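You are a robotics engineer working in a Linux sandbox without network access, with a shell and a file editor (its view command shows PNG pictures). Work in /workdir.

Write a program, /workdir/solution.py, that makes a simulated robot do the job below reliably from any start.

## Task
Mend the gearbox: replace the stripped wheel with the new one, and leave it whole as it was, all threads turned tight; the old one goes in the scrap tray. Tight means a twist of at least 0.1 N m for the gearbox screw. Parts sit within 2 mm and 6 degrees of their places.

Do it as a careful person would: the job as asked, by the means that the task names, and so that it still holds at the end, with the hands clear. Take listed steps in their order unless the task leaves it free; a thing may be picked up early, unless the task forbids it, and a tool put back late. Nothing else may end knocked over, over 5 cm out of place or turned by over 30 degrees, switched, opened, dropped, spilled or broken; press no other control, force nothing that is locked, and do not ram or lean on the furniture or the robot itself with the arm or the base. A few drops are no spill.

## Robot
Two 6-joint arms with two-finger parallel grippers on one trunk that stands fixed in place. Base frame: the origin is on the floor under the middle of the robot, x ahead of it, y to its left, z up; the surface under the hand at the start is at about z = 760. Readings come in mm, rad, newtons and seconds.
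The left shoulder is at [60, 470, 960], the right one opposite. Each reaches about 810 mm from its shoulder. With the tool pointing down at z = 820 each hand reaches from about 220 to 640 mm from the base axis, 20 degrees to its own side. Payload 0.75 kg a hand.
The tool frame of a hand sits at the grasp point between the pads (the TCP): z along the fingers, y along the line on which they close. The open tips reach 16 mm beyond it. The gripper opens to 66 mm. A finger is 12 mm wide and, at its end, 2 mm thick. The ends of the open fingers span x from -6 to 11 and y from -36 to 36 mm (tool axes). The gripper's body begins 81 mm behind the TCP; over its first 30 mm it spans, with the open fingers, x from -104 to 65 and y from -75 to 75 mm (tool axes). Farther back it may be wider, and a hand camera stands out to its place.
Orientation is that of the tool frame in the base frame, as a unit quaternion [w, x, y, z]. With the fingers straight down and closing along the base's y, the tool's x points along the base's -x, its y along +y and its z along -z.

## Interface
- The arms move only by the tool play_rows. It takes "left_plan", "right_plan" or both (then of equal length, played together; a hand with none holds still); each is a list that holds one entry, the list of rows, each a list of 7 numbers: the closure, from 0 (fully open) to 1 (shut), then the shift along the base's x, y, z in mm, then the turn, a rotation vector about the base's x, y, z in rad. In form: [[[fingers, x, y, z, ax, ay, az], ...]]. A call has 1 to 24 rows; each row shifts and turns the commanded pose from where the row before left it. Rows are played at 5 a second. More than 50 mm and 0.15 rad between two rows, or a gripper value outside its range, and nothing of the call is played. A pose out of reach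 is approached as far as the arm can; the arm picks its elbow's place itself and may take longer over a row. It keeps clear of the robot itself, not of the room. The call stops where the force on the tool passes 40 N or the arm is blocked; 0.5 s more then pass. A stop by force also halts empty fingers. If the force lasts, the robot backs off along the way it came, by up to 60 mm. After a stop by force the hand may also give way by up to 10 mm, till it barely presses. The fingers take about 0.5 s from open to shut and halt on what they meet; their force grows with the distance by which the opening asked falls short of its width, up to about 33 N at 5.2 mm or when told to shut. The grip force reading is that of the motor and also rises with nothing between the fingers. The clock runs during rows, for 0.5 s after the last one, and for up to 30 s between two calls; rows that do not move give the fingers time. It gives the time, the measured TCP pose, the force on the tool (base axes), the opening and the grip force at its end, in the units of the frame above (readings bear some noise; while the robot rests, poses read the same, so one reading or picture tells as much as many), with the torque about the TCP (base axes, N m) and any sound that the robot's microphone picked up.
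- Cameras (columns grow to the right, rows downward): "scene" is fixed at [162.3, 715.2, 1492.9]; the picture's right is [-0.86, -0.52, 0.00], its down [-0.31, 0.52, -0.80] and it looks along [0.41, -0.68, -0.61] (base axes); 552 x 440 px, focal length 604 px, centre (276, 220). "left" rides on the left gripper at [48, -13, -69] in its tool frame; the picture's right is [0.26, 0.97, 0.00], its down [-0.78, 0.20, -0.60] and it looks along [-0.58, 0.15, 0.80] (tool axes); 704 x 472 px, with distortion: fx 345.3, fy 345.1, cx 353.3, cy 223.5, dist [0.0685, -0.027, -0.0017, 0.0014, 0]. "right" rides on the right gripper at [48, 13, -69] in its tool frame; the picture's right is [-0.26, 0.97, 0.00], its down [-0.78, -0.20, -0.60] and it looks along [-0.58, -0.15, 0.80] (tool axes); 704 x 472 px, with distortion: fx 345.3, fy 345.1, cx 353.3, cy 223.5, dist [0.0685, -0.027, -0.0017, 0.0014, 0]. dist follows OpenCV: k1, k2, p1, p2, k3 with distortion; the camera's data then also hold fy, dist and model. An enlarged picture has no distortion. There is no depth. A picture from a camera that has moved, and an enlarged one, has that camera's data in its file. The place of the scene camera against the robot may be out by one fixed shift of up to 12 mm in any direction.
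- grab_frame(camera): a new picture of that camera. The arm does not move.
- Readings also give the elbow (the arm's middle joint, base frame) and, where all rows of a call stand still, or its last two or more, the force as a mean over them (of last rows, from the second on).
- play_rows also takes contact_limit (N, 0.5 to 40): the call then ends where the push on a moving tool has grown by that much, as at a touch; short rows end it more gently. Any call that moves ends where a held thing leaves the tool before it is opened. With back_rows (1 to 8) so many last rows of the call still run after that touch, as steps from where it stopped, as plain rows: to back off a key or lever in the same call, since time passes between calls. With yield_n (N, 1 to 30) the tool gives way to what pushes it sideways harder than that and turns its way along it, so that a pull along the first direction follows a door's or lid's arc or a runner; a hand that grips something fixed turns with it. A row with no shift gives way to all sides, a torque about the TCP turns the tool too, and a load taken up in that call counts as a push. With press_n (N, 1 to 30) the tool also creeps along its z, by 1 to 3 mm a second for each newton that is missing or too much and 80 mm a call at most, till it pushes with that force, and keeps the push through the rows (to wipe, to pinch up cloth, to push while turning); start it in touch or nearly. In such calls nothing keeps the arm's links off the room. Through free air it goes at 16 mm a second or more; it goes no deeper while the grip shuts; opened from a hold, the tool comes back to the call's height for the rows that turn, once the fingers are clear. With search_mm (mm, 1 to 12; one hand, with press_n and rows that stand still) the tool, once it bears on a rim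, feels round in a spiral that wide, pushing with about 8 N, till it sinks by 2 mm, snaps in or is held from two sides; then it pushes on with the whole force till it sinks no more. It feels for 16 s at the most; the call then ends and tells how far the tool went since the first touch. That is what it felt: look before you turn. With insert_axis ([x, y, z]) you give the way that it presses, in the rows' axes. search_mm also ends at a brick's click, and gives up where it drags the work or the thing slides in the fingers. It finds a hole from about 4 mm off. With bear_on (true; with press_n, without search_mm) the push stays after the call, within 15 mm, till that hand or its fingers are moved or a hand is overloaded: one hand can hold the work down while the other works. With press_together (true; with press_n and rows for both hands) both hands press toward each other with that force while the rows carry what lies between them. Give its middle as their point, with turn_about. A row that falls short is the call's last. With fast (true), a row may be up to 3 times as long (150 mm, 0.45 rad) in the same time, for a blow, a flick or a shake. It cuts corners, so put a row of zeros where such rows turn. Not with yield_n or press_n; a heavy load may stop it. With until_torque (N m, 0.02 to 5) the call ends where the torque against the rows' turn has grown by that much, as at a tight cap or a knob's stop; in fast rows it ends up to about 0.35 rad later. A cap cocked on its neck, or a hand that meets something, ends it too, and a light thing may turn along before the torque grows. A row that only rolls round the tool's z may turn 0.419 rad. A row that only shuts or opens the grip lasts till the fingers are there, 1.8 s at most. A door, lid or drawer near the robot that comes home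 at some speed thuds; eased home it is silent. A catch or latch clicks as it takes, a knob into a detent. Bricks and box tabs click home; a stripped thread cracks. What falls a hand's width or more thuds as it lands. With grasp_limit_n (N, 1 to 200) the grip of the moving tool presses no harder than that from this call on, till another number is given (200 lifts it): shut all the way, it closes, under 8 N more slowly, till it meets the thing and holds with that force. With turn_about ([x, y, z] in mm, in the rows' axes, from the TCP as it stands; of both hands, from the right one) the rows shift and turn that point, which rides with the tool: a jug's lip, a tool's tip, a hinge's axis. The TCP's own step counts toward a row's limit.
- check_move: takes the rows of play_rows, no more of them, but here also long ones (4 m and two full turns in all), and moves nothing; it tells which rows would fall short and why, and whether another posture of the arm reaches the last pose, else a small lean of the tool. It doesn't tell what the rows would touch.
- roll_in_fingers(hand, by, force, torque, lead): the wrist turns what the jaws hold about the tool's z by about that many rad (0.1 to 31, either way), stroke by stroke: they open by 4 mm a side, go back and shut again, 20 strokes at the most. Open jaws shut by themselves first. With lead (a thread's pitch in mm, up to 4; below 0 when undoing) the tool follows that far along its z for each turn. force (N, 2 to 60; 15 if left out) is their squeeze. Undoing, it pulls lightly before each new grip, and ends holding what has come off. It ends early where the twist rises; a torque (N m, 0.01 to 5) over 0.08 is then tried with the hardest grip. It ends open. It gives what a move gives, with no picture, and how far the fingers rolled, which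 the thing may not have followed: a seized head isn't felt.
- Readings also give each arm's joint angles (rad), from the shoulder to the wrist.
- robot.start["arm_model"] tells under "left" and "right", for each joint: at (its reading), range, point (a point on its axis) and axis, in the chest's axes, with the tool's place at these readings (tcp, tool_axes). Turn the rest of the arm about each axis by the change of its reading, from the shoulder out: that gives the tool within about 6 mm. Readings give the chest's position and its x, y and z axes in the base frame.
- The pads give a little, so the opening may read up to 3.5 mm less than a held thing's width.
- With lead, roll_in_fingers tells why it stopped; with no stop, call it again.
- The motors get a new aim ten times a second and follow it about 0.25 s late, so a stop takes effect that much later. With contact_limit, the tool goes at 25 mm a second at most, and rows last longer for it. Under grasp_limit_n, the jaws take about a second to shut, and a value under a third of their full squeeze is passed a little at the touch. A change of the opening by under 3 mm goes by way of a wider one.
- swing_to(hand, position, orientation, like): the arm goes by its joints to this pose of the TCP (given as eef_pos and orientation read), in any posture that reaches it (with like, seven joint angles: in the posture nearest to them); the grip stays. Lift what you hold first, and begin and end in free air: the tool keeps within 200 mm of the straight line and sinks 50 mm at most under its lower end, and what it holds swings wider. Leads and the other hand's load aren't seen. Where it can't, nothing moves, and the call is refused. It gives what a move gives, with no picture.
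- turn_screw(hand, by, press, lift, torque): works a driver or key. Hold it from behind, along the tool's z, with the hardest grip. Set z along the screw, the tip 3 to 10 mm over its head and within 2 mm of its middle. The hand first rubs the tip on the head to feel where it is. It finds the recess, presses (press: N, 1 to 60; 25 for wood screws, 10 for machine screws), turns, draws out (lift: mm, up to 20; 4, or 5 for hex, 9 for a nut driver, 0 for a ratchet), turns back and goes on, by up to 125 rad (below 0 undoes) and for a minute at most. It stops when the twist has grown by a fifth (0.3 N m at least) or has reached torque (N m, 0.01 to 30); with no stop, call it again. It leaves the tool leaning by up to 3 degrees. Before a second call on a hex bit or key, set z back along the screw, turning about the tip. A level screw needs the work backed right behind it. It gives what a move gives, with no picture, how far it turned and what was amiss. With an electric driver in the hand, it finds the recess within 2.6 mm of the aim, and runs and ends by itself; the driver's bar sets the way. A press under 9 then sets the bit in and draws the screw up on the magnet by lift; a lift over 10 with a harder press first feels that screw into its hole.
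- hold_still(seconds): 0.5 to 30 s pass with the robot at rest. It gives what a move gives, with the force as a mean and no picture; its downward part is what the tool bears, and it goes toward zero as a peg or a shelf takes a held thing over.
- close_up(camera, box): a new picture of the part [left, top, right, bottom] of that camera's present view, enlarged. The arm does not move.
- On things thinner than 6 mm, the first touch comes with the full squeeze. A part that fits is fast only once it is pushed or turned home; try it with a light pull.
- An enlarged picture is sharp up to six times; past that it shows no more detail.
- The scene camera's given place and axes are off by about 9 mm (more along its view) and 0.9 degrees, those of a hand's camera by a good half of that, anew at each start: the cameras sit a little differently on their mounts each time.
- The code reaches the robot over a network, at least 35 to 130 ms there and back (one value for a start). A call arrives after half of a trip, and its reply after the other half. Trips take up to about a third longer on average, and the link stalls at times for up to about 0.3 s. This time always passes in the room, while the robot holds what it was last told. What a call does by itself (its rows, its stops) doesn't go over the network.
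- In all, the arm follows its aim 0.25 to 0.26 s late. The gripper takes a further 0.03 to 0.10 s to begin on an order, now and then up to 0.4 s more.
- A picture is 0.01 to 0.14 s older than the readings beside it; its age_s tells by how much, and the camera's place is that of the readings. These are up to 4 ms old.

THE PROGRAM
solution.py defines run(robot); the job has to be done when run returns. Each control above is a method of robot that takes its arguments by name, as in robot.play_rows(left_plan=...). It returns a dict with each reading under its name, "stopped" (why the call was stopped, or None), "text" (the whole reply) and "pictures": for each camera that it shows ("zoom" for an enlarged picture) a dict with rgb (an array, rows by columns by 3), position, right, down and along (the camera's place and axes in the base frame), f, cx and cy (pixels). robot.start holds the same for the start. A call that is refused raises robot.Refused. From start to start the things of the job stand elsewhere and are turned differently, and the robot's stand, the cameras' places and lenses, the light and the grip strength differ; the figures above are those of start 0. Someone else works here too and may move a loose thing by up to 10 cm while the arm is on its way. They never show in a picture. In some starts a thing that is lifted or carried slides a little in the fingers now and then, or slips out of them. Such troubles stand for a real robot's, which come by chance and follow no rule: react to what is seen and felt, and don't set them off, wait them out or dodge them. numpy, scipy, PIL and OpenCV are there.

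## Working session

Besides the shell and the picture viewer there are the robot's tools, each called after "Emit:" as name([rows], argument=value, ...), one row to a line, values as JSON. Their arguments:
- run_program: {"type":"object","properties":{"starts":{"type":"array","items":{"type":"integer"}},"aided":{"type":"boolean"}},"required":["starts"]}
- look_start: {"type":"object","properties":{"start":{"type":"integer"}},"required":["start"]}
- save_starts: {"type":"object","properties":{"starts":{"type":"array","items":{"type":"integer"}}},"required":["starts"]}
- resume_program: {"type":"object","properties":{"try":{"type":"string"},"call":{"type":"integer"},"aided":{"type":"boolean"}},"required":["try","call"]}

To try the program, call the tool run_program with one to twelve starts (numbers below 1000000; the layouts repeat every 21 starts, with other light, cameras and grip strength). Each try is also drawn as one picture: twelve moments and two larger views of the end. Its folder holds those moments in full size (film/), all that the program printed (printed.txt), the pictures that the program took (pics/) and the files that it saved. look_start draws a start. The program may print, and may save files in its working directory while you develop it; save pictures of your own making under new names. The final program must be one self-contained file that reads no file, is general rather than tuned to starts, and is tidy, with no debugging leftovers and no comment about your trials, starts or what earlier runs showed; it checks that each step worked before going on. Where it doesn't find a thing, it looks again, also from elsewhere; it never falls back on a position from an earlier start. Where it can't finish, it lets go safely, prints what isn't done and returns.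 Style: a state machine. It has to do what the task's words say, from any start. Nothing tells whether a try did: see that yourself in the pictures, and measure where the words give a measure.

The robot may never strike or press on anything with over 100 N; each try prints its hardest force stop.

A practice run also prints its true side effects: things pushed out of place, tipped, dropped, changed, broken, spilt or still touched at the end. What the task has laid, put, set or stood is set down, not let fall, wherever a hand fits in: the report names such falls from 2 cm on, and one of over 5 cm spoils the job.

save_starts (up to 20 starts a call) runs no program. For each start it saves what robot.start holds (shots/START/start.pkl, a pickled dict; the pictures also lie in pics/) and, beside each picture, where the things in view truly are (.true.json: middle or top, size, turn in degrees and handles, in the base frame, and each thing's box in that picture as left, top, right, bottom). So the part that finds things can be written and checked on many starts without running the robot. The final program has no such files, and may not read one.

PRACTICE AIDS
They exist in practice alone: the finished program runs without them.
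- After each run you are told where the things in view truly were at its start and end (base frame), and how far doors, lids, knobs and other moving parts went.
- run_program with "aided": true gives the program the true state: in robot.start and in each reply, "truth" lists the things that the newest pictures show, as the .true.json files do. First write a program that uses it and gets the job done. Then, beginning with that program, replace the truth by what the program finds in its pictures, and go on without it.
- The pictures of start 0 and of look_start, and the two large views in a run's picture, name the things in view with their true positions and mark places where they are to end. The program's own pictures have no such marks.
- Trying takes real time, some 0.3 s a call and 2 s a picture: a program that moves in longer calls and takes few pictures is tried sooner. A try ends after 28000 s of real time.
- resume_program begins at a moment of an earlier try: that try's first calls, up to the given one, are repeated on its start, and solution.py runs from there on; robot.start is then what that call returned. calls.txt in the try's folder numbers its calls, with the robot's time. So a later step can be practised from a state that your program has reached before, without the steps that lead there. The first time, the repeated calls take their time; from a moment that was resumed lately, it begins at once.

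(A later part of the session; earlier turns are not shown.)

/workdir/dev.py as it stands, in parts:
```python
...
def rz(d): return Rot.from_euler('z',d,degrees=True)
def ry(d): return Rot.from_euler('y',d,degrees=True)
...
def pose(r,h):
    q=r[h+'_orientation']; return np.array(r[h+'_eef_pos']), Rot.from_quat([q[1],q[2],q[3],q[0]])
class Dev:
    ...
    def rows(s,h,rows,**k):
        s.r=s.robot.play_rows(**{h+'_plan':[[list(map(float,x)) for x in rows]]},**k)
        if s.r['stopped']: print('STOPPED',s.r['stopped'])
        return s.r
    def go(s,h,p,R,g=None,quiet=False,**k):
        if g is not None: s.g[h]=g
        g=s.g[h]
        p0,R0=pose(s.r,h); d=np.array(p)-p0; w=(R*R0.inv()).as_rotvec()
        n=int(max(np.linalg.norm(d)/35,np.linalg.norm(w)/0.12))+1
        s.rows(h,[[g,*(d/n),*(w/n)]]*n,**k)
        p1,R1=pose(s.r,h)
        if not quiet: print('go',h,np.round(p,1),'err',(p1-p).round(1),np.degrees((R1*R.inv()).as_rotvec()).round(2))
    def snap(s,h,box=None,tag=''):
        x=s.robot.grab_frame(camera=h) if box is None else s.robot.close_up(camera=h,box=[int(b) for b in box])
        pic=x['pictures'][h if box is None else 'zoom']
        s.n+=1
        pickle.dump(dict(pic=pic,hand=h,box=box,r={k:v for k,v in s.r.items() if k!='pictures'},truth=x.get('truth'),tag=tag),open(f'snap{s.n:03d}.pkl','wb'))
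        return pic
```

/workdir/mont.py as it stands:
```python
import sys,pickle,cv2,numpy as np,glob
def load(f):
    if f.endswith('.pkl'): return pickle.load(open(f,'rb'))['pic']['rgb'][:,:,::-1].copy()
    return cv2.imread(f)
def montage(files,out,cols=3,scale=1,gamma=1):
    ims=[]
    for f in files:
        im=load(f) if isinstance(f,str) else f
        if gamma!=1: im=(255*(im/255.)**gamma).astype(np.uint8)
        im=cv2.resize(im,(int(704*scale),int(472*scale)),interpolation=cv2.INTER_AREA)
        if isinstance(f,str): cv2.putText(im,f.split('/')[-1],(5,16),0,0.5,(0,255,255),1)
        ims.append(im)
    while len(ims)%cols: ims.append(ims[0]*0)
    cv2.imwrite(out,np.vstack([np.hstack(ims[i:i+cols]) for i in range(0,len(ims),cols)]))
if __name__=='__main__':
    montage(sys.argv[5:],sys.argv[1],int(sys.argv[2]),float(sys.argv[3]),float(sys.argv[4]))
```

View /workdir/v/a.png

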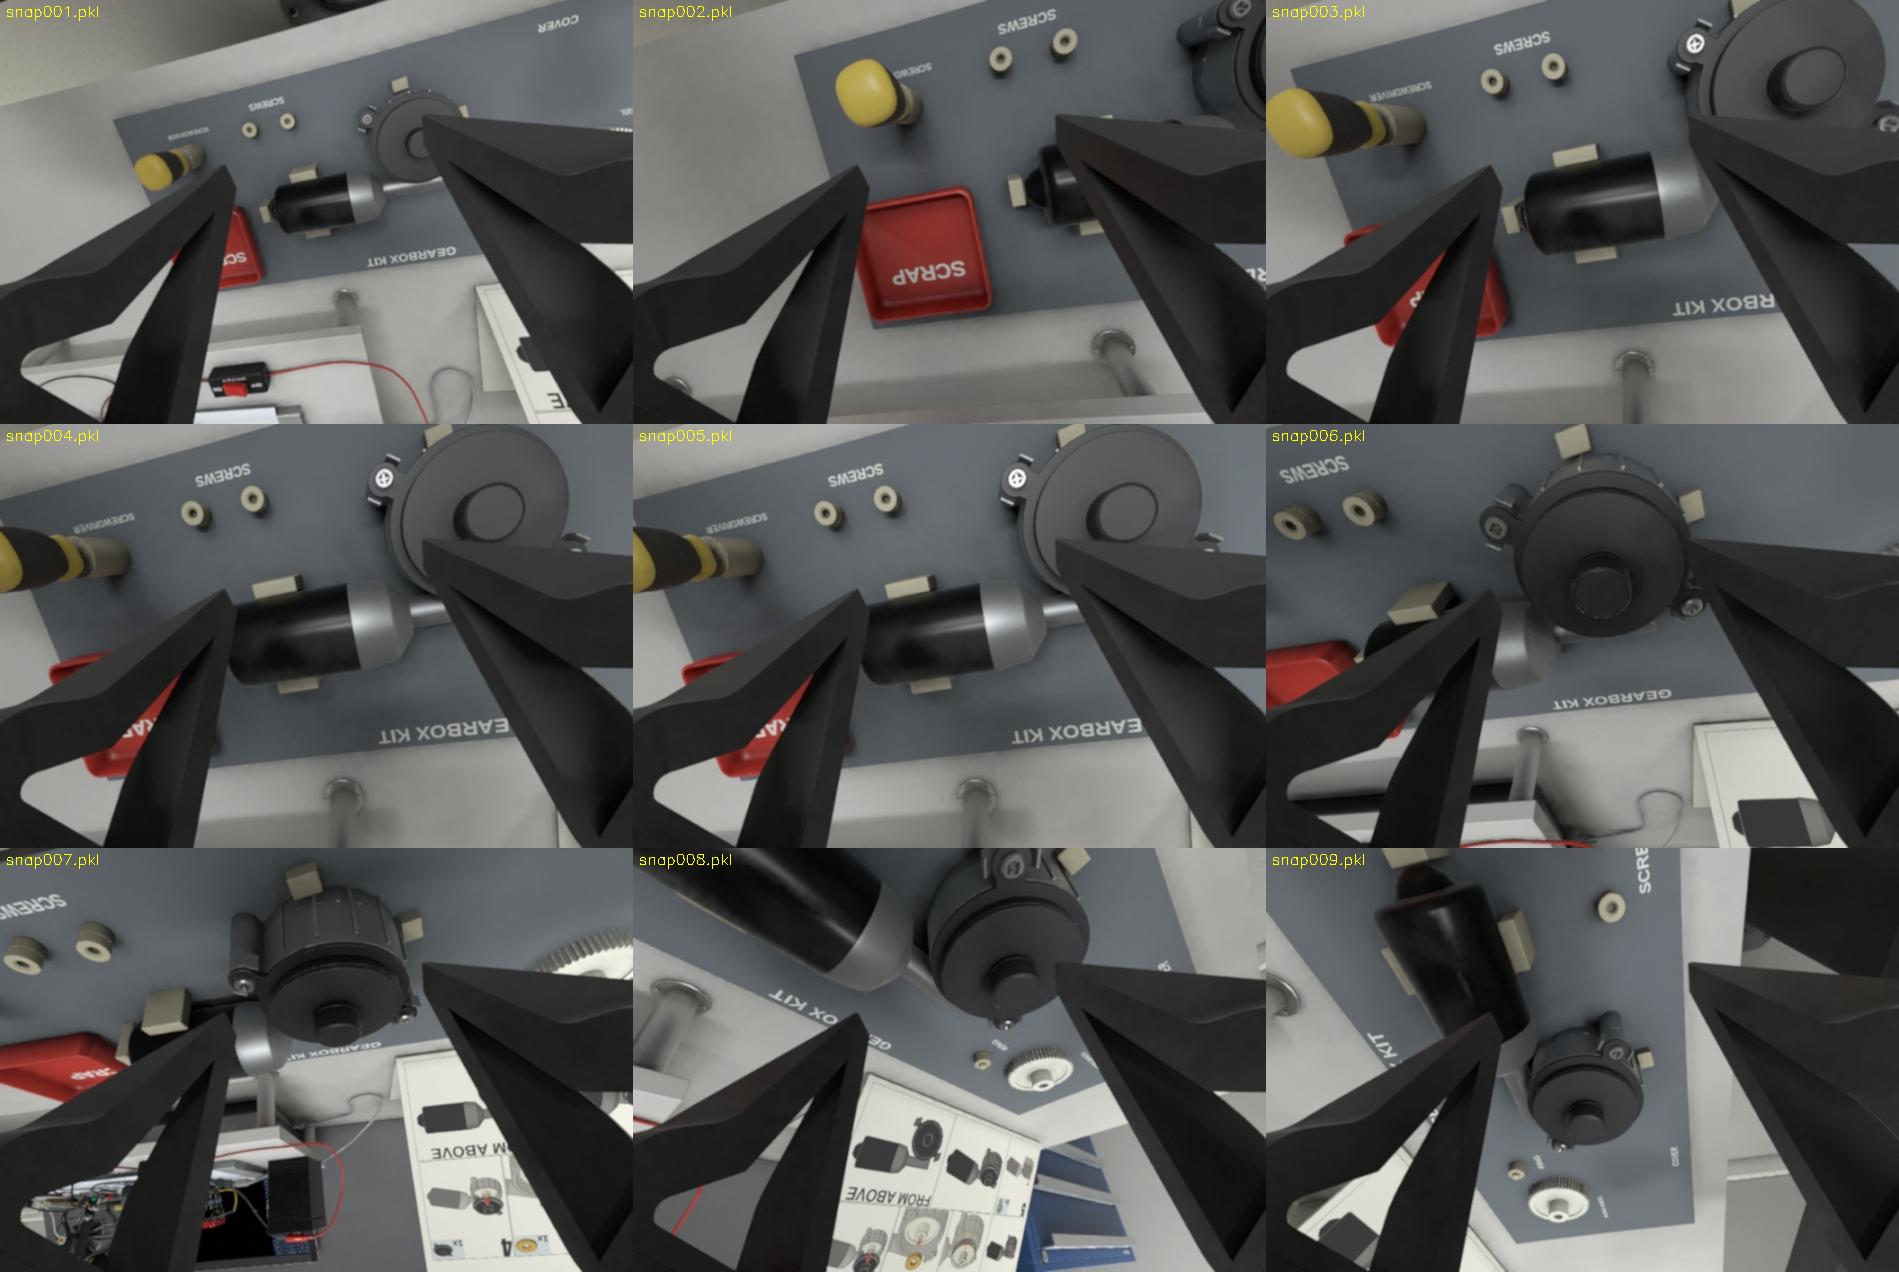

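View /workdir/v/b.png

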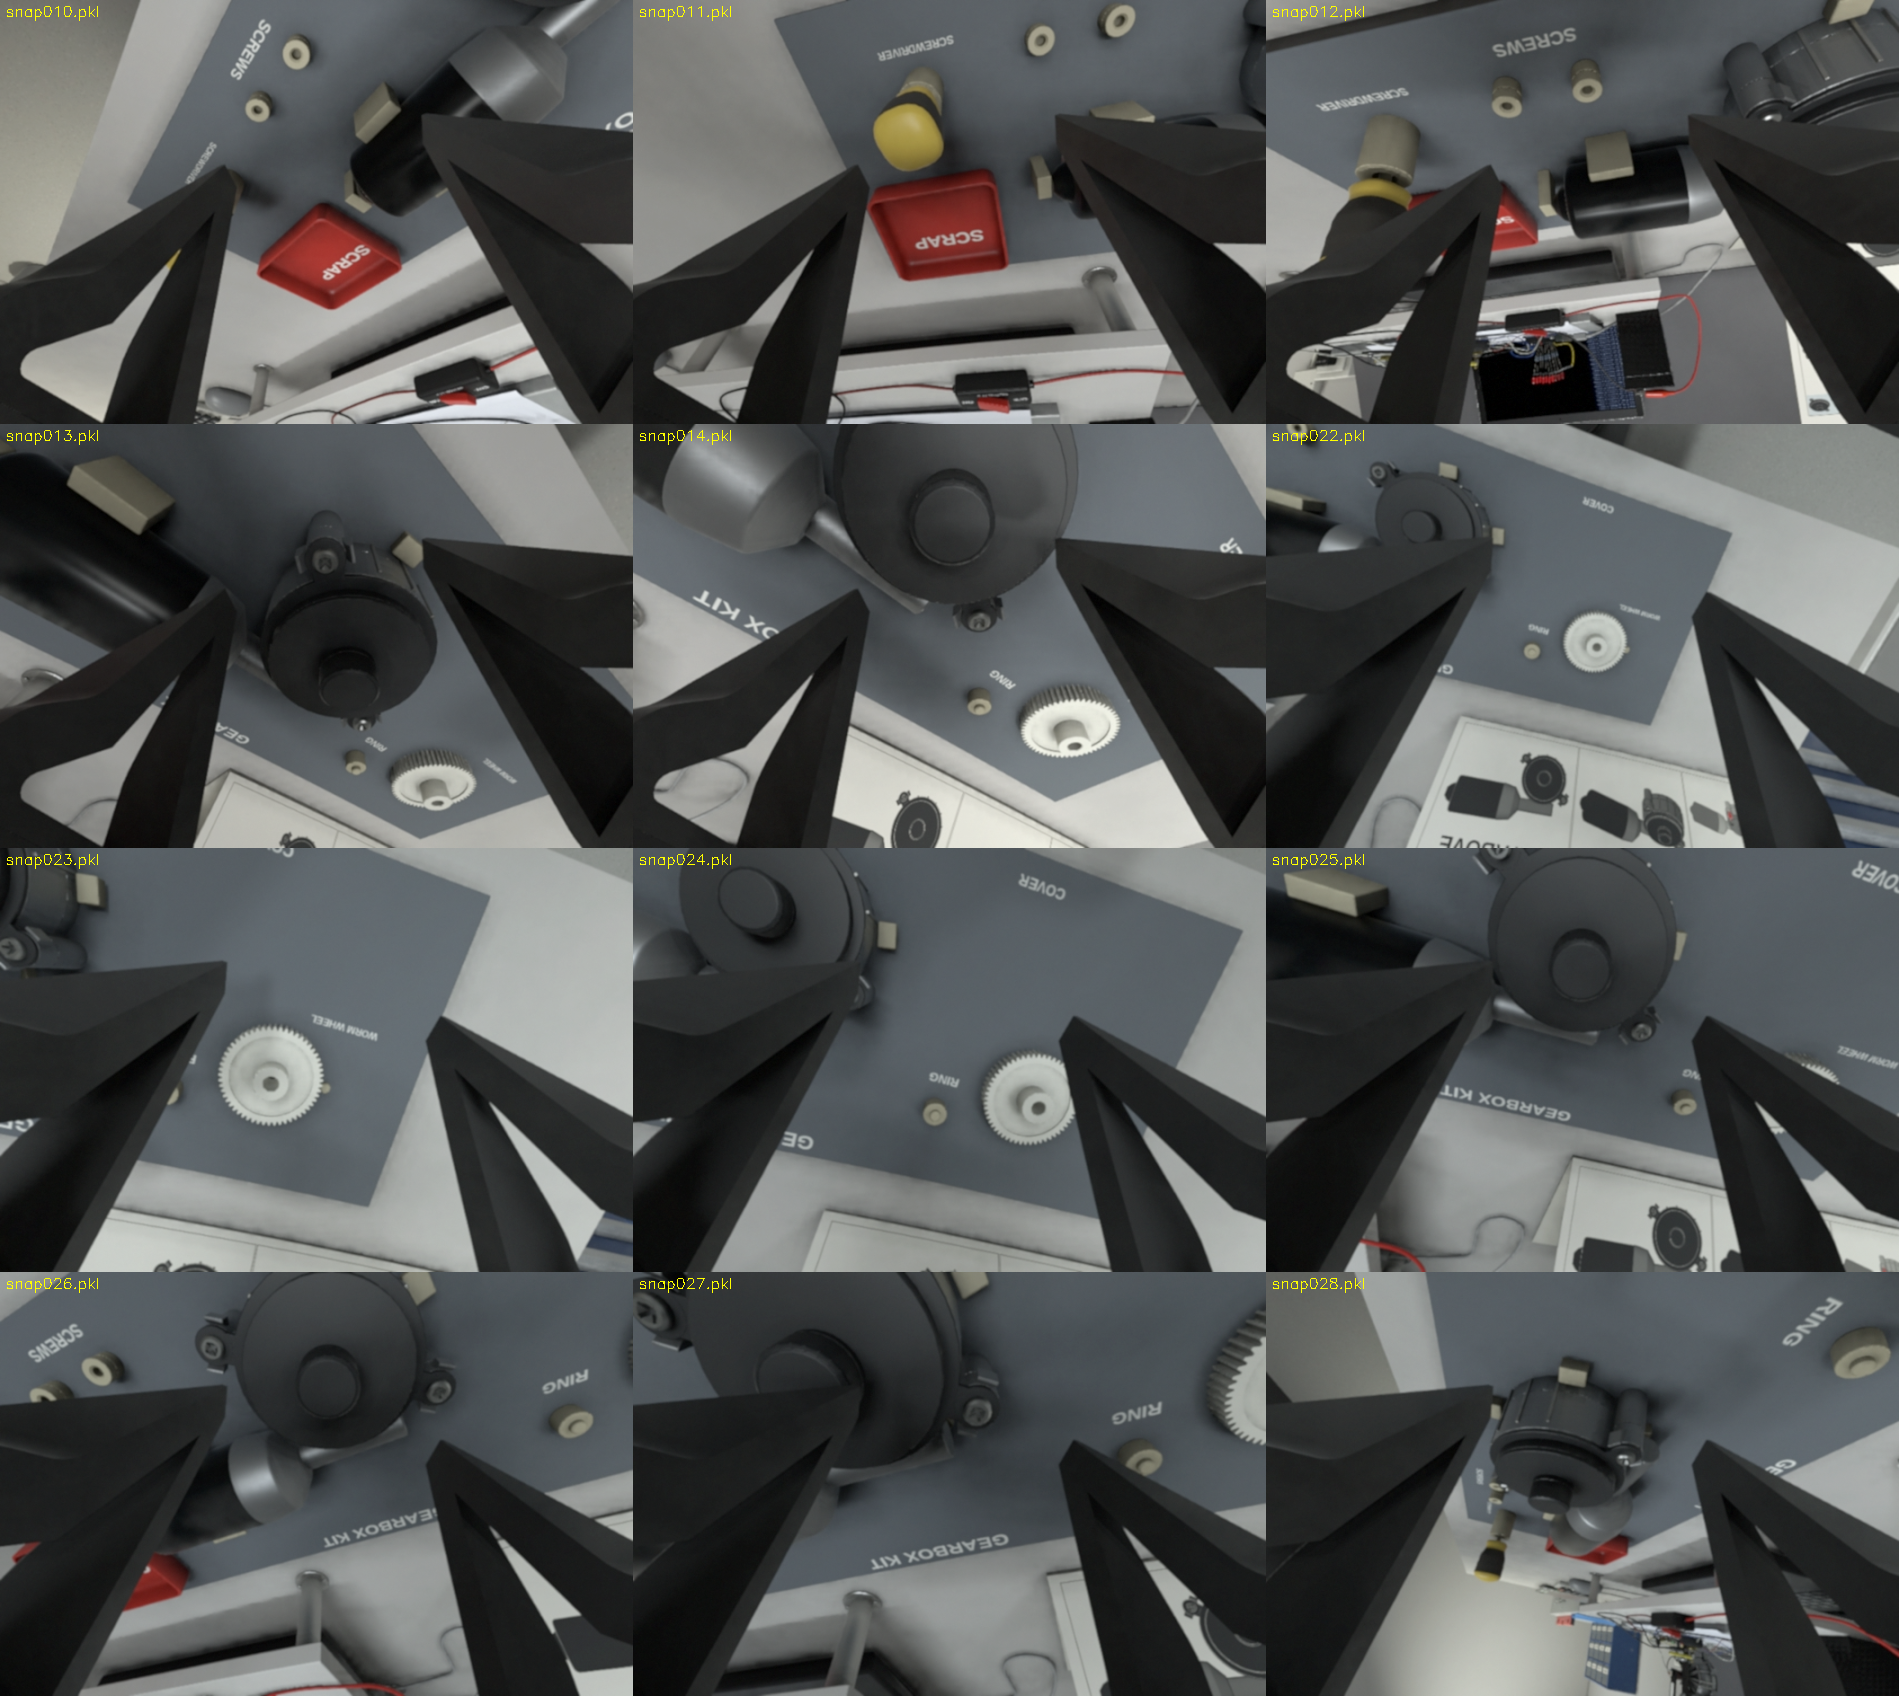

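```bash
cd /workdir; python3 -c "
import json,pickle,numpy as np
for i in range(20):
    th={}
    for c in ['scene','left','right']:
        for t in json.load(open(f'shots/{i}/pics/000_{c}.true.json'))['things']:
            th[t['name']]=t
    b=np.array(th['gearbox kit board']['centre'][:2])+[-40,20]; s=pickle.load(open(f'shots/{i}/start.pkl','rb'))
    m=s['arm_model']; L=np.array(m['left']['point'][1]); R=np.array(m['right']['point'][1])
    w=np.array(th['wheel']['centre'][:2])
    d=lambda p:'%3d/%3d'%(np.linalg.norm(p-L[:2]),np.linalg.norm(p-R[:2]))
    p=s['pictures']
    print(i,b,L,R,'A',d(b+[-31.5,-45]),'C',d(b),'B',d(b+[31.5,45]),'post',d(b+[-45,-130]),'tray',d(b+[95,-270]),'wh',d(w),p['left']['f'],p['left']['cx'],p['left']['cy'],p['right']['f'],p['left']['dist'][:2])
"

```

```text
0 [405. -10.] [ 60. 470.   0.] [  60. -470.    0.] A 611/520 C 591/575 B 575/629 post 679/445 tray 869/479 wh 510/771 345.3 353.3 223.5 345.3 [ 0.0685 -0.027 ]
1 [405. -60.] [ 60. 470.   0.] [  60. -470.    0.] A 654/481 C 632/535 B 613/590 post 724/410 tray 913/461 wh 506/668 345.3 353.3 223.5 345.3 [ 0.0685 -0.027 ]
2 [455. -60.] [ 60. 470.   0.] [  60. -470.    0.] A 680/515 C 661/569 B 645/623 post 747/448 tray 938/509 wh 493/742 345.3 353.3 223.5 345.3 [ 0.0685 -0.027 ]
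3 [355.  90.] [ 60. 470.   0.] [  60. -470.    0.] A 500/578 C 481/632 B 467/687 post 567/497 tray 758/486 wh 388/757 345.3 353.3 223.5 345.3 [ 0.0685 -0.027 ]
4 [355.  40.] [ 60. 470.   0.] [  60. -470.    0.] A 543/534 C 521/589 B 504/643 post 613/454 tray 801/457 wh 456/870 345.3 353.3 223.5 345.3 [ 0.0685 -0.027 ]
5 [455.  40.] [ 60. 470.   0.] [  60. -470.    0.] A 598/590 C 583/645 B 574/699 post 660/516 tray 854/545 wh 521/968 345.3 353.3 223.5 345.3 [ 0.0685 -0.027 ]
6 [455. -60.] [ 60. 470.   0.] [  60. -470.    0.] A 680/515 C 661/569 B 645/623 post 747/448 tray 938/509 wh 506/727 345.3 353.3 223.5 345.3 [ 0.0685 -0.027 ]
7 [405.  40.] [ 60. 470.   0.] [  60. -470.    0.] A 569/560 C 551/615 B 538/670 post 635/484 tray 826/501 wh 465/800 345.3 353.3 223.5 345.3 [ 0.0685 -0.027 ]
8 [405.  90.] [ 60. 470.   0.] [  60. -470.    0.] A 528/602 C 513/657 B 503/712 post 591/524 tray 784/526 wh 479/876 345.3 353.3 223.5 345.3 [ 0.0685 -0.027 ]
9 [405.  40.] [ 60. 470.   0.] [  60. -470.    0.] A 569/560 C 551/615 B 538/670 post 635/484 tray 826/501 wh 453/911 345.3 353.3 223.5 345.3 [ 0.0685 -0.027 ]
10 [455.  90.] [ 60. 470.   0.] [  60. -470.    0.] A 559/630 C 548/685 B 542/740 post 618/554 tray 814/569 wh 545/932 345.3 353.3 223.5 345.3 [ 0.0685 -0.027 ]
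11 [405.  90.] [ 60. 470.   0.] [  60. -470.    0.] A 528/602 C 513/657 B 503/712 post 591/524 tray 784/526 wh 363/871 345.3 353.3 223.5 345.3 [ 0.0685 -0.027 ]
12 [355.  90.] [ 60. 470.   0.] [  60. -470.    0.] A 500/578 C 481/632 B 467/687 post 567/497 tray 758/486 wh 321/797 345.3 353.3 223.5 345.3 [ 0.0685 -0.027 ]
13 [405.  40.] [ 60. 470.   0.] [  60. -470.    0.] A 569/560 C 551/615 B 538/670 post 635/484 tray 826/501 wh 390/759 345.3 353.3 223.5 345.3 [ 0.0685 -0.027 ]
14 [455.  90.] [ 60. 470.   0.] [  60. -470.    0.] A 559/630 C 548/685 B 542/740 post 618/554 tray 814/569 wh 617/835 345.3 353.3 223.5 345.3 [ 0.0685 -0.027 ]
15 [405.  90.] [ 60. 470.   0.] [  60. -470.    0.] A 528/602 C 513/657 B 503/712 post 591/524 tray 784/526 wh 441/974 345.3 353.3 223.5 345.3 [ 0.0685 -0.027 ]
16 [405. 140.] [ 60. 470.   0.] [  60. -470.    0.] A 488/646 C 477/700 B 472/755 post 549/566 tray 744/556 wh 393/976 345.3 353.3 223.5 345.3 [ 0.0685 -0.027 ]
17 [355.  90.] [ 60. 470.   0.] [  60. -470.    0.] A 500/578 C 481/632 B 467/687 post 567/497 tray 758/486 wh 373/797 345.3 353.3 223.5 345.3 [ 0.0685 -0.027 ]
18 [405.  90.] [ 60. 470.   0.] [  60. -470.    0.] A 528/602 C 513/657 B 503/712 post 591/524 tray 784/526 wh 382/734 345.3 353.3 223.5 345.3 [ 0.0685 -0.027 ]
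19 [405. 140.] [ 60. 470.   0.] [  60. -470.    0.] A 488/646 C 477/700 B 472/755 post 549/566 tray 744/556 wh 404/978 345.3 353.3 223.5 345.3 [ 0.0685 -0.027 ]
```

```bash
cd /workdir; cat > geo.py <<'E'
import numpy as np, cv2, pickle
from scipy.spatial.transform import Rotation as Rot
from scipy.optimize import least_squares
class V:
    def __init__(s,f,K0=(405,-10,0)):
        d=pickle.load(open(f,'rb')); p=d['pic']; s.d=d; s.name=f
        s.f=p['f']; s.fy=p.get('fy',p['f']); s.cx=p['cx']; s.cy=p['cy']; s.dist=np.array(p.get('dist',np.zeros(5)),float)
        s.K=np.array([[s.f,0,s.cx],[0,s.fy,s.cy],[0,0,1]])
        s.rgb=p['rgb']; s.bgr=s.rgb[:,:,::-1].copy()
        s.R0=Rot.from_matrix(np.array([p['right'],p['down'],p['along']]).T); s.t0=np.array(p['position'])-K0
        s.R=s.R0; s.t=s.t0.copy(); s.hand=d['hand']
    def proj(s,P,R=None,t=None):
        R=s.R if R is None else R; t=s.t if t is None else t
        c=R.inv().apply(np.asarray(P,float).reshape(-1,3)-t); z=np.maximum(c[:,2],1); x=c[:,0]/z; y=c[:,1]/z
        r2=np.minimum(x*x+y*y,2.2); k1,k2,p1,p2,k3=s.dist; a=1+k1*r2+k2*r2*r2
        xd=x*a+2*p1*x*y+p2*(r2+2*x*x); yd=y*a+p1*(r2+2*y*y)+2*p2*x*y
        return np.c_[xd*s.f+s.cx,yd*s.fy+s.cy]
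    def ray(s,uv):
        n=cv2.undistortPoints(np.array(uv,float).reshape(-1,1,2),s.K,s.dist).reshape(-1,2)
        return s.R.apply(np.c_[n,np.ones(len(n))])
    def back(s,uv,z):
        r=s.ray(uv); return s.t+r*((z-s.t[2])/r[:,2])[:,None]
    def ortho(s,x0,x1,y0,y1,z,res):
        xs=np.arange(x1,x0,-res); ys=np.arange(y1,y0,-res); X,Y=np.meshgrid(xs,ys,indexing='ij')
        uv=s.proj(np.c_[X.ravel(),Y.ravel(),np.full(X.size,z)]).astype(np.float32).reshape(*X.shape,2)
        return cv2.remap(s.bgr,uv[...,0],uv[...,1],cv2.INTER_CUBIC)
E
cat > ba0.py <<'E'
from geo import *
obs={ # montage coords (0.9 scale), tile-local
1:dict(cNR=(113,120),sA=(367,119),p1=(250,130),p2=(288,121),b1=(400,85),knob=None),
2:dict(cNR=(794-633,55),cFR=(872-633,329),p1=(1000-633,59),p2=(1065-633,42),sA=(1241-633,7)),
3:dict(cNR=(1291-1266,69),p1=(1491-1266,81),p2=(1553-1266,67),sA=(1695-1266,43),sB=(1888-1266,123),knob=(1811-1266,75)),
4:dict(p1=(192,513-424),p2=(252,499-424),sA=(384,478-424),knob=(496,511-424)),
6:dict(p1=(1290-1266,524-424),p2=(1358-1266,510-424),sA=(1495-1266,528-424),sB=(1692-1266,606-424),knob=(1601-1266,593-424),b1=(1573-1266,441-424),b2=(1692-1266,505-424)),
7:dict(p1=(23,963-848),p2=(94,949-848),sA=(244,987-848),sB=(406,1014-848),b1=(305,885-848),b2=(412,929-848),knob=(339,1033-848)),
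9:dict(p2=(1611-1266,908-848),sA=(1616-1266,1053-848),b1=(1647-1266,1058-848),cNL=(1694-1266,1223-848),cFL=(1517-1266,1243-848),rp=(1516-1266,1172-848),knob=(1586-1266,1117-848)),
11:dict(cNR=(775-633,19),p1=(1039-633,40),p2=(1120-633,21)),
22:dict(cNL=(1732-1266,533-424),cFL=(1650-1266,724-424),sA=(1379-1266,471-424),b1=(1448-1266,470-424),b2=(1497-1266,537-424),rp=(1532-1266,652-424),knob=(1418-1266,525-424),wp=(1627-1266,650-424)),
23:dict(cNL=(490,896-848),cFL=(369,1206-848),sB=(10,947-848),b2=(88,888-848),wp=(326,1088-848)),
24:dict(cNL=(1242-633,931-848),b2=(887-633,935-848),rp=(935-633,1113-848),knob=(750-633,900-848)),
26:dict(p2=(97,1369-1272),sA=(211,1349-1272),sB=(440,1391-1272),rp=(574,1423-1272),knob=(328,1386-1272)),
}
P=dict(cNR=[-90,-340,772],cFR=[170,-340,772],cNL=[-90,300,772],cFL=[170,300,772],sA=[-31.55,-45.05,819],sB=[31.55,45.05,819],knob=[0,0,841])
free=dict(p1=[-45,-150,785],p2=[-45,-120,785],b1=[-50,0,785],b2=[0,50,785],rp=[90,130,785],wp=[80,220,778])
vs={i:V(f'runs/005_start0/snap{i:03d}.pkl') for i in obs}
def un(x):
    for k,v in enumerate(vs.values()):
        v.R=Rot.from_rotvec(x[6*k:6*k+3])*v.R0; v.t=v.t0+x[6*k+3:6*k+6]
    Q=dict(P); o=6*len(vs)
    for k,n in enumerate(free): Q[n]=x[o+3*k:o+3*k+3]
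    return Q
def res(x):
    Q=un(x); r=[]
    for k,(i,v) in enumerate(vs.items()):
        for n,uv in obs[i].items():
            if uv: r+=list(v.proj(Q[n])[0]-np.array(uv)/0.9)
        r+=list(x[6*k:6*k+3]/0.1)+list(x[6*k+3:6*k+6]/10)
    return np.array(r)
x=least_squares(res,np.r_[np.zeros(6*len(vs)),np.ravel(list(free.values()))],loss='soft_l1').x
Q=un(x); print({n:Q[n].round(1) for n in free}); print(np.abs(res(x)).mean(),np.abs(res(x)).max())
for k,(i,v) in enumerate(vs.items()): print(i,np.degrees(x[6*k:6*k+3]).round(1),x[6*k+3:6*k+6].round(1))
pickle.dump({i:(v.R.as_rotvec(),v.t) for i,v in vs.items()},open('poses0.pkl','wb'))
def grid(im,x1,y1,res):
    im=(255*(im/255.)**0.7).astype(np.uint8)
    for x in range(-100,200,20):
        r=int((x1-x)/res); cv2.line(im,(0,r),(im.shape[1],r),(0,90,0),1); cv2.putText(im,str(x),(0,r),0,0.4,(0,255,255))
    for y in range(-360,320,20):
        c=int((y1-y)/res); cv2.line(im,(c,0),(c,im.shape[0]),(0,90,0),1); cv2.putText(im,str(y),(c,10),0,0.35,(0,255,255))
    return im
cv2.imwrite('v/a.png',np.vstack([grid(vs[i].ortho(-100,180,-350,310,772,0.4),180,310,0.4) for i in (3,24)]))
E
python3 ba0.py
```

```text
{'p1': array([ -45.5, -175.4,  784. ]), 'p2': array([ -45.2, -129.8,  784.7]), 'b1': array([-53.6,  -3.9, 781.7]), 'b2': array([ -8.9,  53.8, 781.9]), 'rp': array([106.7, 121.5, 782.7]), 'wp': array([ 68.6, 225. , 797.9])}
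0.45601506194227526 6.47507940648137
1 [-0.9 -0.4  1. ] [-0.1 -0.1  8.9]
2 [-1.5 -0.2  2.2] [0.7 0.3 8.7]
3 [-1.2  0.3  1.8] [3.3 0.9 7. ]
4 [-0.6  1.   1.8] [ 3.4 -2.   3.7]
6 [-1.1 -1.6  1.8] [-5.1 -2.6  5.7]
7 [-1.2 -2.9  1.8] [-9.6 -2.4  2.4]
9 [-2.6 -0.8  2.5] [ 4.3 -2.7 18.5]
11 [-3.   0.4  2.6] [-0.1  3.   7.5]
22 [-1.  -0.8  3.4] [-0.3 -7.1  0.7]
23 [ 0.4 -0.9  3.5] [  0.8 -12.1  -0.8]
24 [-0.5 -2.   3.6] [-3.8 -8.7  1.2]
26 [-1.7 -0.7  3. ] [ -4.3 -10.8  -0.1]
```

View /workdir/v/a.png

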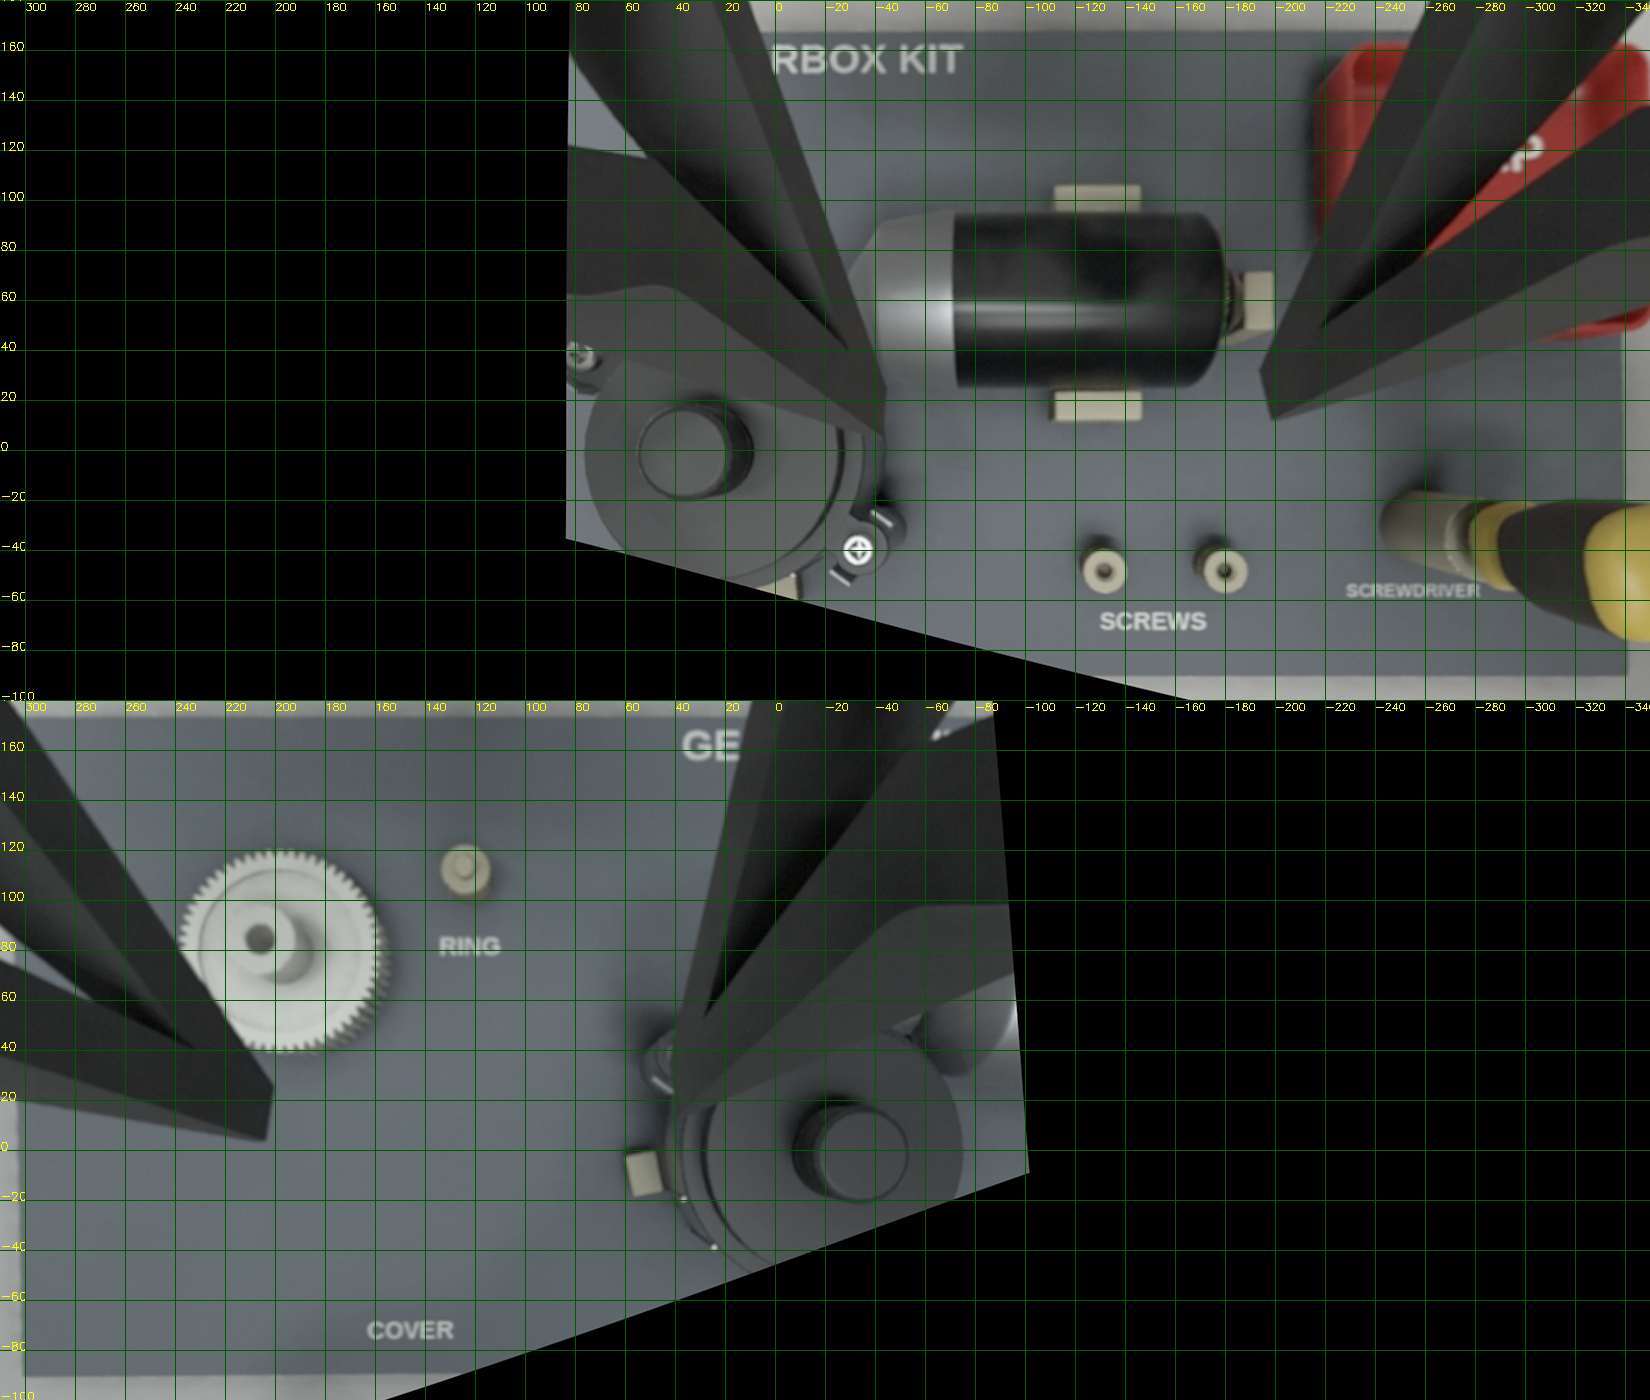

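```bash
cd /workdir; cat >> dev.py <<'E'
    def campose(s,h):
        p,R=pose(s.r,h); sg=1 if h=='right' else -1
        right=np.array([-0.26*sg,0.97,0]); along=np.array([-0.58,-0.15*sg,0.80]); right/=np.linalg.norm(right); along-=right*(right@along); along/=np.linalg.norm(along)
        return p+R.apply([48,13*sg,-69]), R*Rot.from_matrix(np.c_[right,np.cross(along,right),along])
    def zoom_at(s,h,P,w=200,tag=''):
        t,R=s.campose(h); c=R.inv().apply(np.array(P)-t); u=353.3+345.3*c[0]/c[2]; v=223.5+345.3*c[1]/c[2]
        hh=w*472/704; u=np.clip(u,w/2,704-w/2); v=np.clip(v,hh/2,472-hh/2)
        return s.snap(h,[u-w/2,v-hh/2,u+w/2,v+hh/2],tag)
E
cat > solution.py <<'E'
import sys; sys.path.insert(0,'/workdir')
from dev import *
def run(robot):
    d=Dev(robot)
    K=np.array([405,-10,0.])
    def view(p,R):
        d.go(h,K+p,R); d.rows(h,[[d.g[h],0,0,0,0,0,0]]*2); d.snap(h)
    def fingers():
        for g in [0,0.25,0.5,0.7,0.85,1]:
            d.g[h]=g; d.rows(h,[[g,0,0,0,0,0,0]]*5); print(h,g,d.r[h+'_finger_gap'],d.r[h+'_gripper_force'],d.n+1); d.snap(h); d.snap(h,[220,80,500,268])
        d.g[h]=0; d.rows(h,[[0,0,0,0,0,0,0]]*4)
    h='left'
    d.go(h,[380,430,900],ry(25)*D); fingers()
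    view([-50,150,900],ry(20)*D); d.zoom_at(h,K+[-70,145,772],250)
    view([70,130,900],ry(20)*D); d.zoom_at(h,K+[90,120,772],250)
    view([50,230,900],ry(20)*D); d.zoom_at(h,K+[35,225,772],250)
    view([120,60,900],rz(-20)*ry(-5)*D); d.zoom_at(h,K+[158,-20,772],400)
    view([60,200,850],rz(-100)*ry(-30)*D); d.zoom_at(h,K+[31,45,815],120); d.zoom_at(h,K+[0,0,815],260)
    d.go(h,[300,330,1050],D)
    h='right'
    d.go(h,[400,-500,920],ry(25)*D); fingers()
    view([-40,-150,900],ry(20)*D); d.zoom_at(h,K+[-60,-150,772],250)
    view([-50,-250,940],ry(10)*D); d.zoom_at(h,K+[-55,-250,772],200)
    view([130,-60,900],rz(20)*ry(-5)*D); d.zoom_at(h,K+[158,-20,772],400)
    view([-60,-130,860],rz(60)*ry(-35)*D); d.zoom_at(h,K+[-31,-45,815],120); d.zoom_at(h,K+[0,0,815],300)
    view([-110,-30,850],rz(0)*ry(-35)*D); d.zoom_at(h,K+[-31,-45,815],120); d.zoom_at(h,K+[0,0,815],330)
    view([-10,-55,900],ry(20)*D); d.zoom_at(h,K+[-31,-45,815],120)
E
```

```text
(no output)
```

Emit:
run_program(starts=[0], aided=true)

```text
start 0: the program ran to its end; ended at 72 s after 88 calls; force stops 0; side effects: none; picture: runs/006_start0/film.png
truly, at the start (base frame, mm): wheel middle [479.0, 178.0, 786.0], turned 69.0 degrees; gearbox cover middle [405.0, -10.0, 824.0], turned -125.0 degrees; gearbox screw middle [437.0, 35.0, 812.0], turned -90.0 degrees; gearbox screw middle [374.0, -55.0, 812.0], turned -90.0 degrees; scrap top [500.0, -280.0, 776.0], turned -90.0 degrees; yellow stubby screwdriver middle [375.0, -261.0, 820.0], turned 96.0 degrees; spare wiper motor middle [423.0, -69.0, 802.0], turned -90.0 degrees; gearbox kit board middle [445.0, -30.0, 784.0], turned -90.0 degrees; scrap tray middle [500.0, -280.0, 785.0], turned -90.0 degrees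; red motor switch middle [638.0, -260.0, 878.0], turned to 12.0 degrees (shut -12.0, open 12.0); black switch box middle [638.0, -260.0, 865.0], turned -90.0 degrees
truly, at the end (base frame, mm): wheel middle [479.0, 178.0, 786.0], turned 69.0 degrees; gearbox cover middle [405.0, -10.0, 824.0], turned -125.0 degrees; gearbox screw middle [437.0, 35.0, 812.0], turned -90.0 degrees; gearbox screw middle [374.0, -55.0, 812.0], turned -90.0 degrees; spare wiper motor middle [423.0, -69.0, 802.0], turned -90.0 degrees; gearbox kit board middle [445.0, -30.0, 784.0], turned -90.0 degrees; yellow stubby screwdriver middle [375.0, -261.0, 820.0], turned 96.0 degrees; scrap tray middle [500.0, -280.0, 785.0], turned -90.0 degrees; red battery lead middle [693.0, -100.0, 880.0]; red motor switch middle [638.0, -260.0, 878.0], turned to 12.0 degrees (shut -12.0, open 12.0); black switch box middle [638.0, -260.0, 865.0], turned -90.0 degrees; red crocodile clip middle [759.0, -128.0, 963.0], turned -85.0 degrees; lead battery middle [793.0, -131.0, 908.0], turned -85.0 degrees; black battery lead middle [751.0, -277.0, 895.0]; red supply lead middle [650.0, -400.0, 861.0]; loose-ended white wire middle [754.0, -324.0, 880.0]
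truly, parts that move: red motor switch turns from -12 (shut) to 12 (open) degrees: 12 at the start, 12 to 12 on the way, 12 at the end; yellow pointer turns from 0 (shut) to 140 (open) degrees: 97 at the start, 97 to 97 on the way, 97 at the end
go left [380 430 900] err [-6.5 -1.1  4. ] [-0.97  0.43  0.92]
left 0 66.0 0.2 1
left 0.25 50.0 0.0 3
left 0.5 32.9 0.0 5
left 0.7 19.9 0.1 7
left 0.85 10.1 0.0 9
left 1 0.0 25.5 11
go left [355. 140. 900.] err [ 0.2  4.1 -4.7] [ 0.71  0.15 -0.59]
go left [475. 120. 900.] err [-8.4  0.1 -5.4] [ 0.64  0.51 -0.35]
go left [455. 220. 900.] err [ -3.5   1.3 -11.5] [0.8  1.79 0.56]
go left [525.  50. 900.] err [-14.2  39.6   7.5] [-0.06  4.92  4.19]
go left [465. 190. 850.] err [-2.5 -0.4 -5.9] [ 0.22  1.01 -0.27]
go left [ 300  330 1050] err [1.7 0.2 2.9] [ 1.49  1.03 -0.92]
go right [ 400 -500  920] err [-5.2  1.4  2.5] [ 0.86  0.29 -0.89]
right 0 65.7 0.0 24
right 0.25 49.9 0.0 26
right 0.5 32.9 0.0 28
right 0.7 19.7 0.0 30
right 0.85 10.1 0.1 32
right 1 0.2 25.7 34
go right [ 365. -160.  900.] err [ 0.2 -4.3 -2.9] [-0.8   0.04  0.72]
go right [ 355. -260.  940.] err [ 1.   4.2 -1.1] [-0.03  0.67 -0.34]
go right [535. -70. 900.] err [-10.1 -16.5  -2.2] [ 0.08  0.83 -1.44]
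go right [ 345. -140.  860.] err [-0.5  2.6 -0.1] [0.15 0.61 0.47]
go right [295. -40. 850.] err [ 0.5 -4.7  3.8] [-1.73 -1.11  0.54]
go right [395. -65. 900.] err [-1.3  2.7 -3.3] [-0.82  0.04 -1.37]
```

```bash
cd /workdir; R=runs/006_start0; python3 mont.py v/a.png 3 0.9 0.7 $R/snap0{22,23,43,45,46,48,49,51,14}.pkl; python3 mont.py v/b.png 3 0.9 0.6 $R/snap0{24,25,28,29,32,33,01,02,10}.pkl; ls $R/*.pkl | wc -l
```

```text
49Traceback (most recent call last):
  File "/workdir/mont.py", line 16, in <module>
    montage(sys.argv[5:],sys.argv[1],int(sys.argv[2]),float(sys.argv[3]),float(sys.argv[4]))
    ~~~~~~~^^^^^^^^^^^^^^^^^^^^^^^^^^^^^^^^^^^^^^^^^^^^^^^^^^^^^^^^^^^^^^^^^^^^^^^^^^^^^^^^^
  File "/workdir/mont.py", line 8, in montage
    im=load(f) if isinstance(f,str) else f
       ~~~~^^^
  File "/workdir/mont.py", line 3, in load
    if f.endswith('.pkl'): return pickle.load(open(f,'rb'))['pic']['rgb'][:,:,::-1].copy()
                                              ~~~~^^^^^^^^
FileNotFoundError: [Errno 2] No such file or directory: 'runs/006_start0/snap051.pkl'
```

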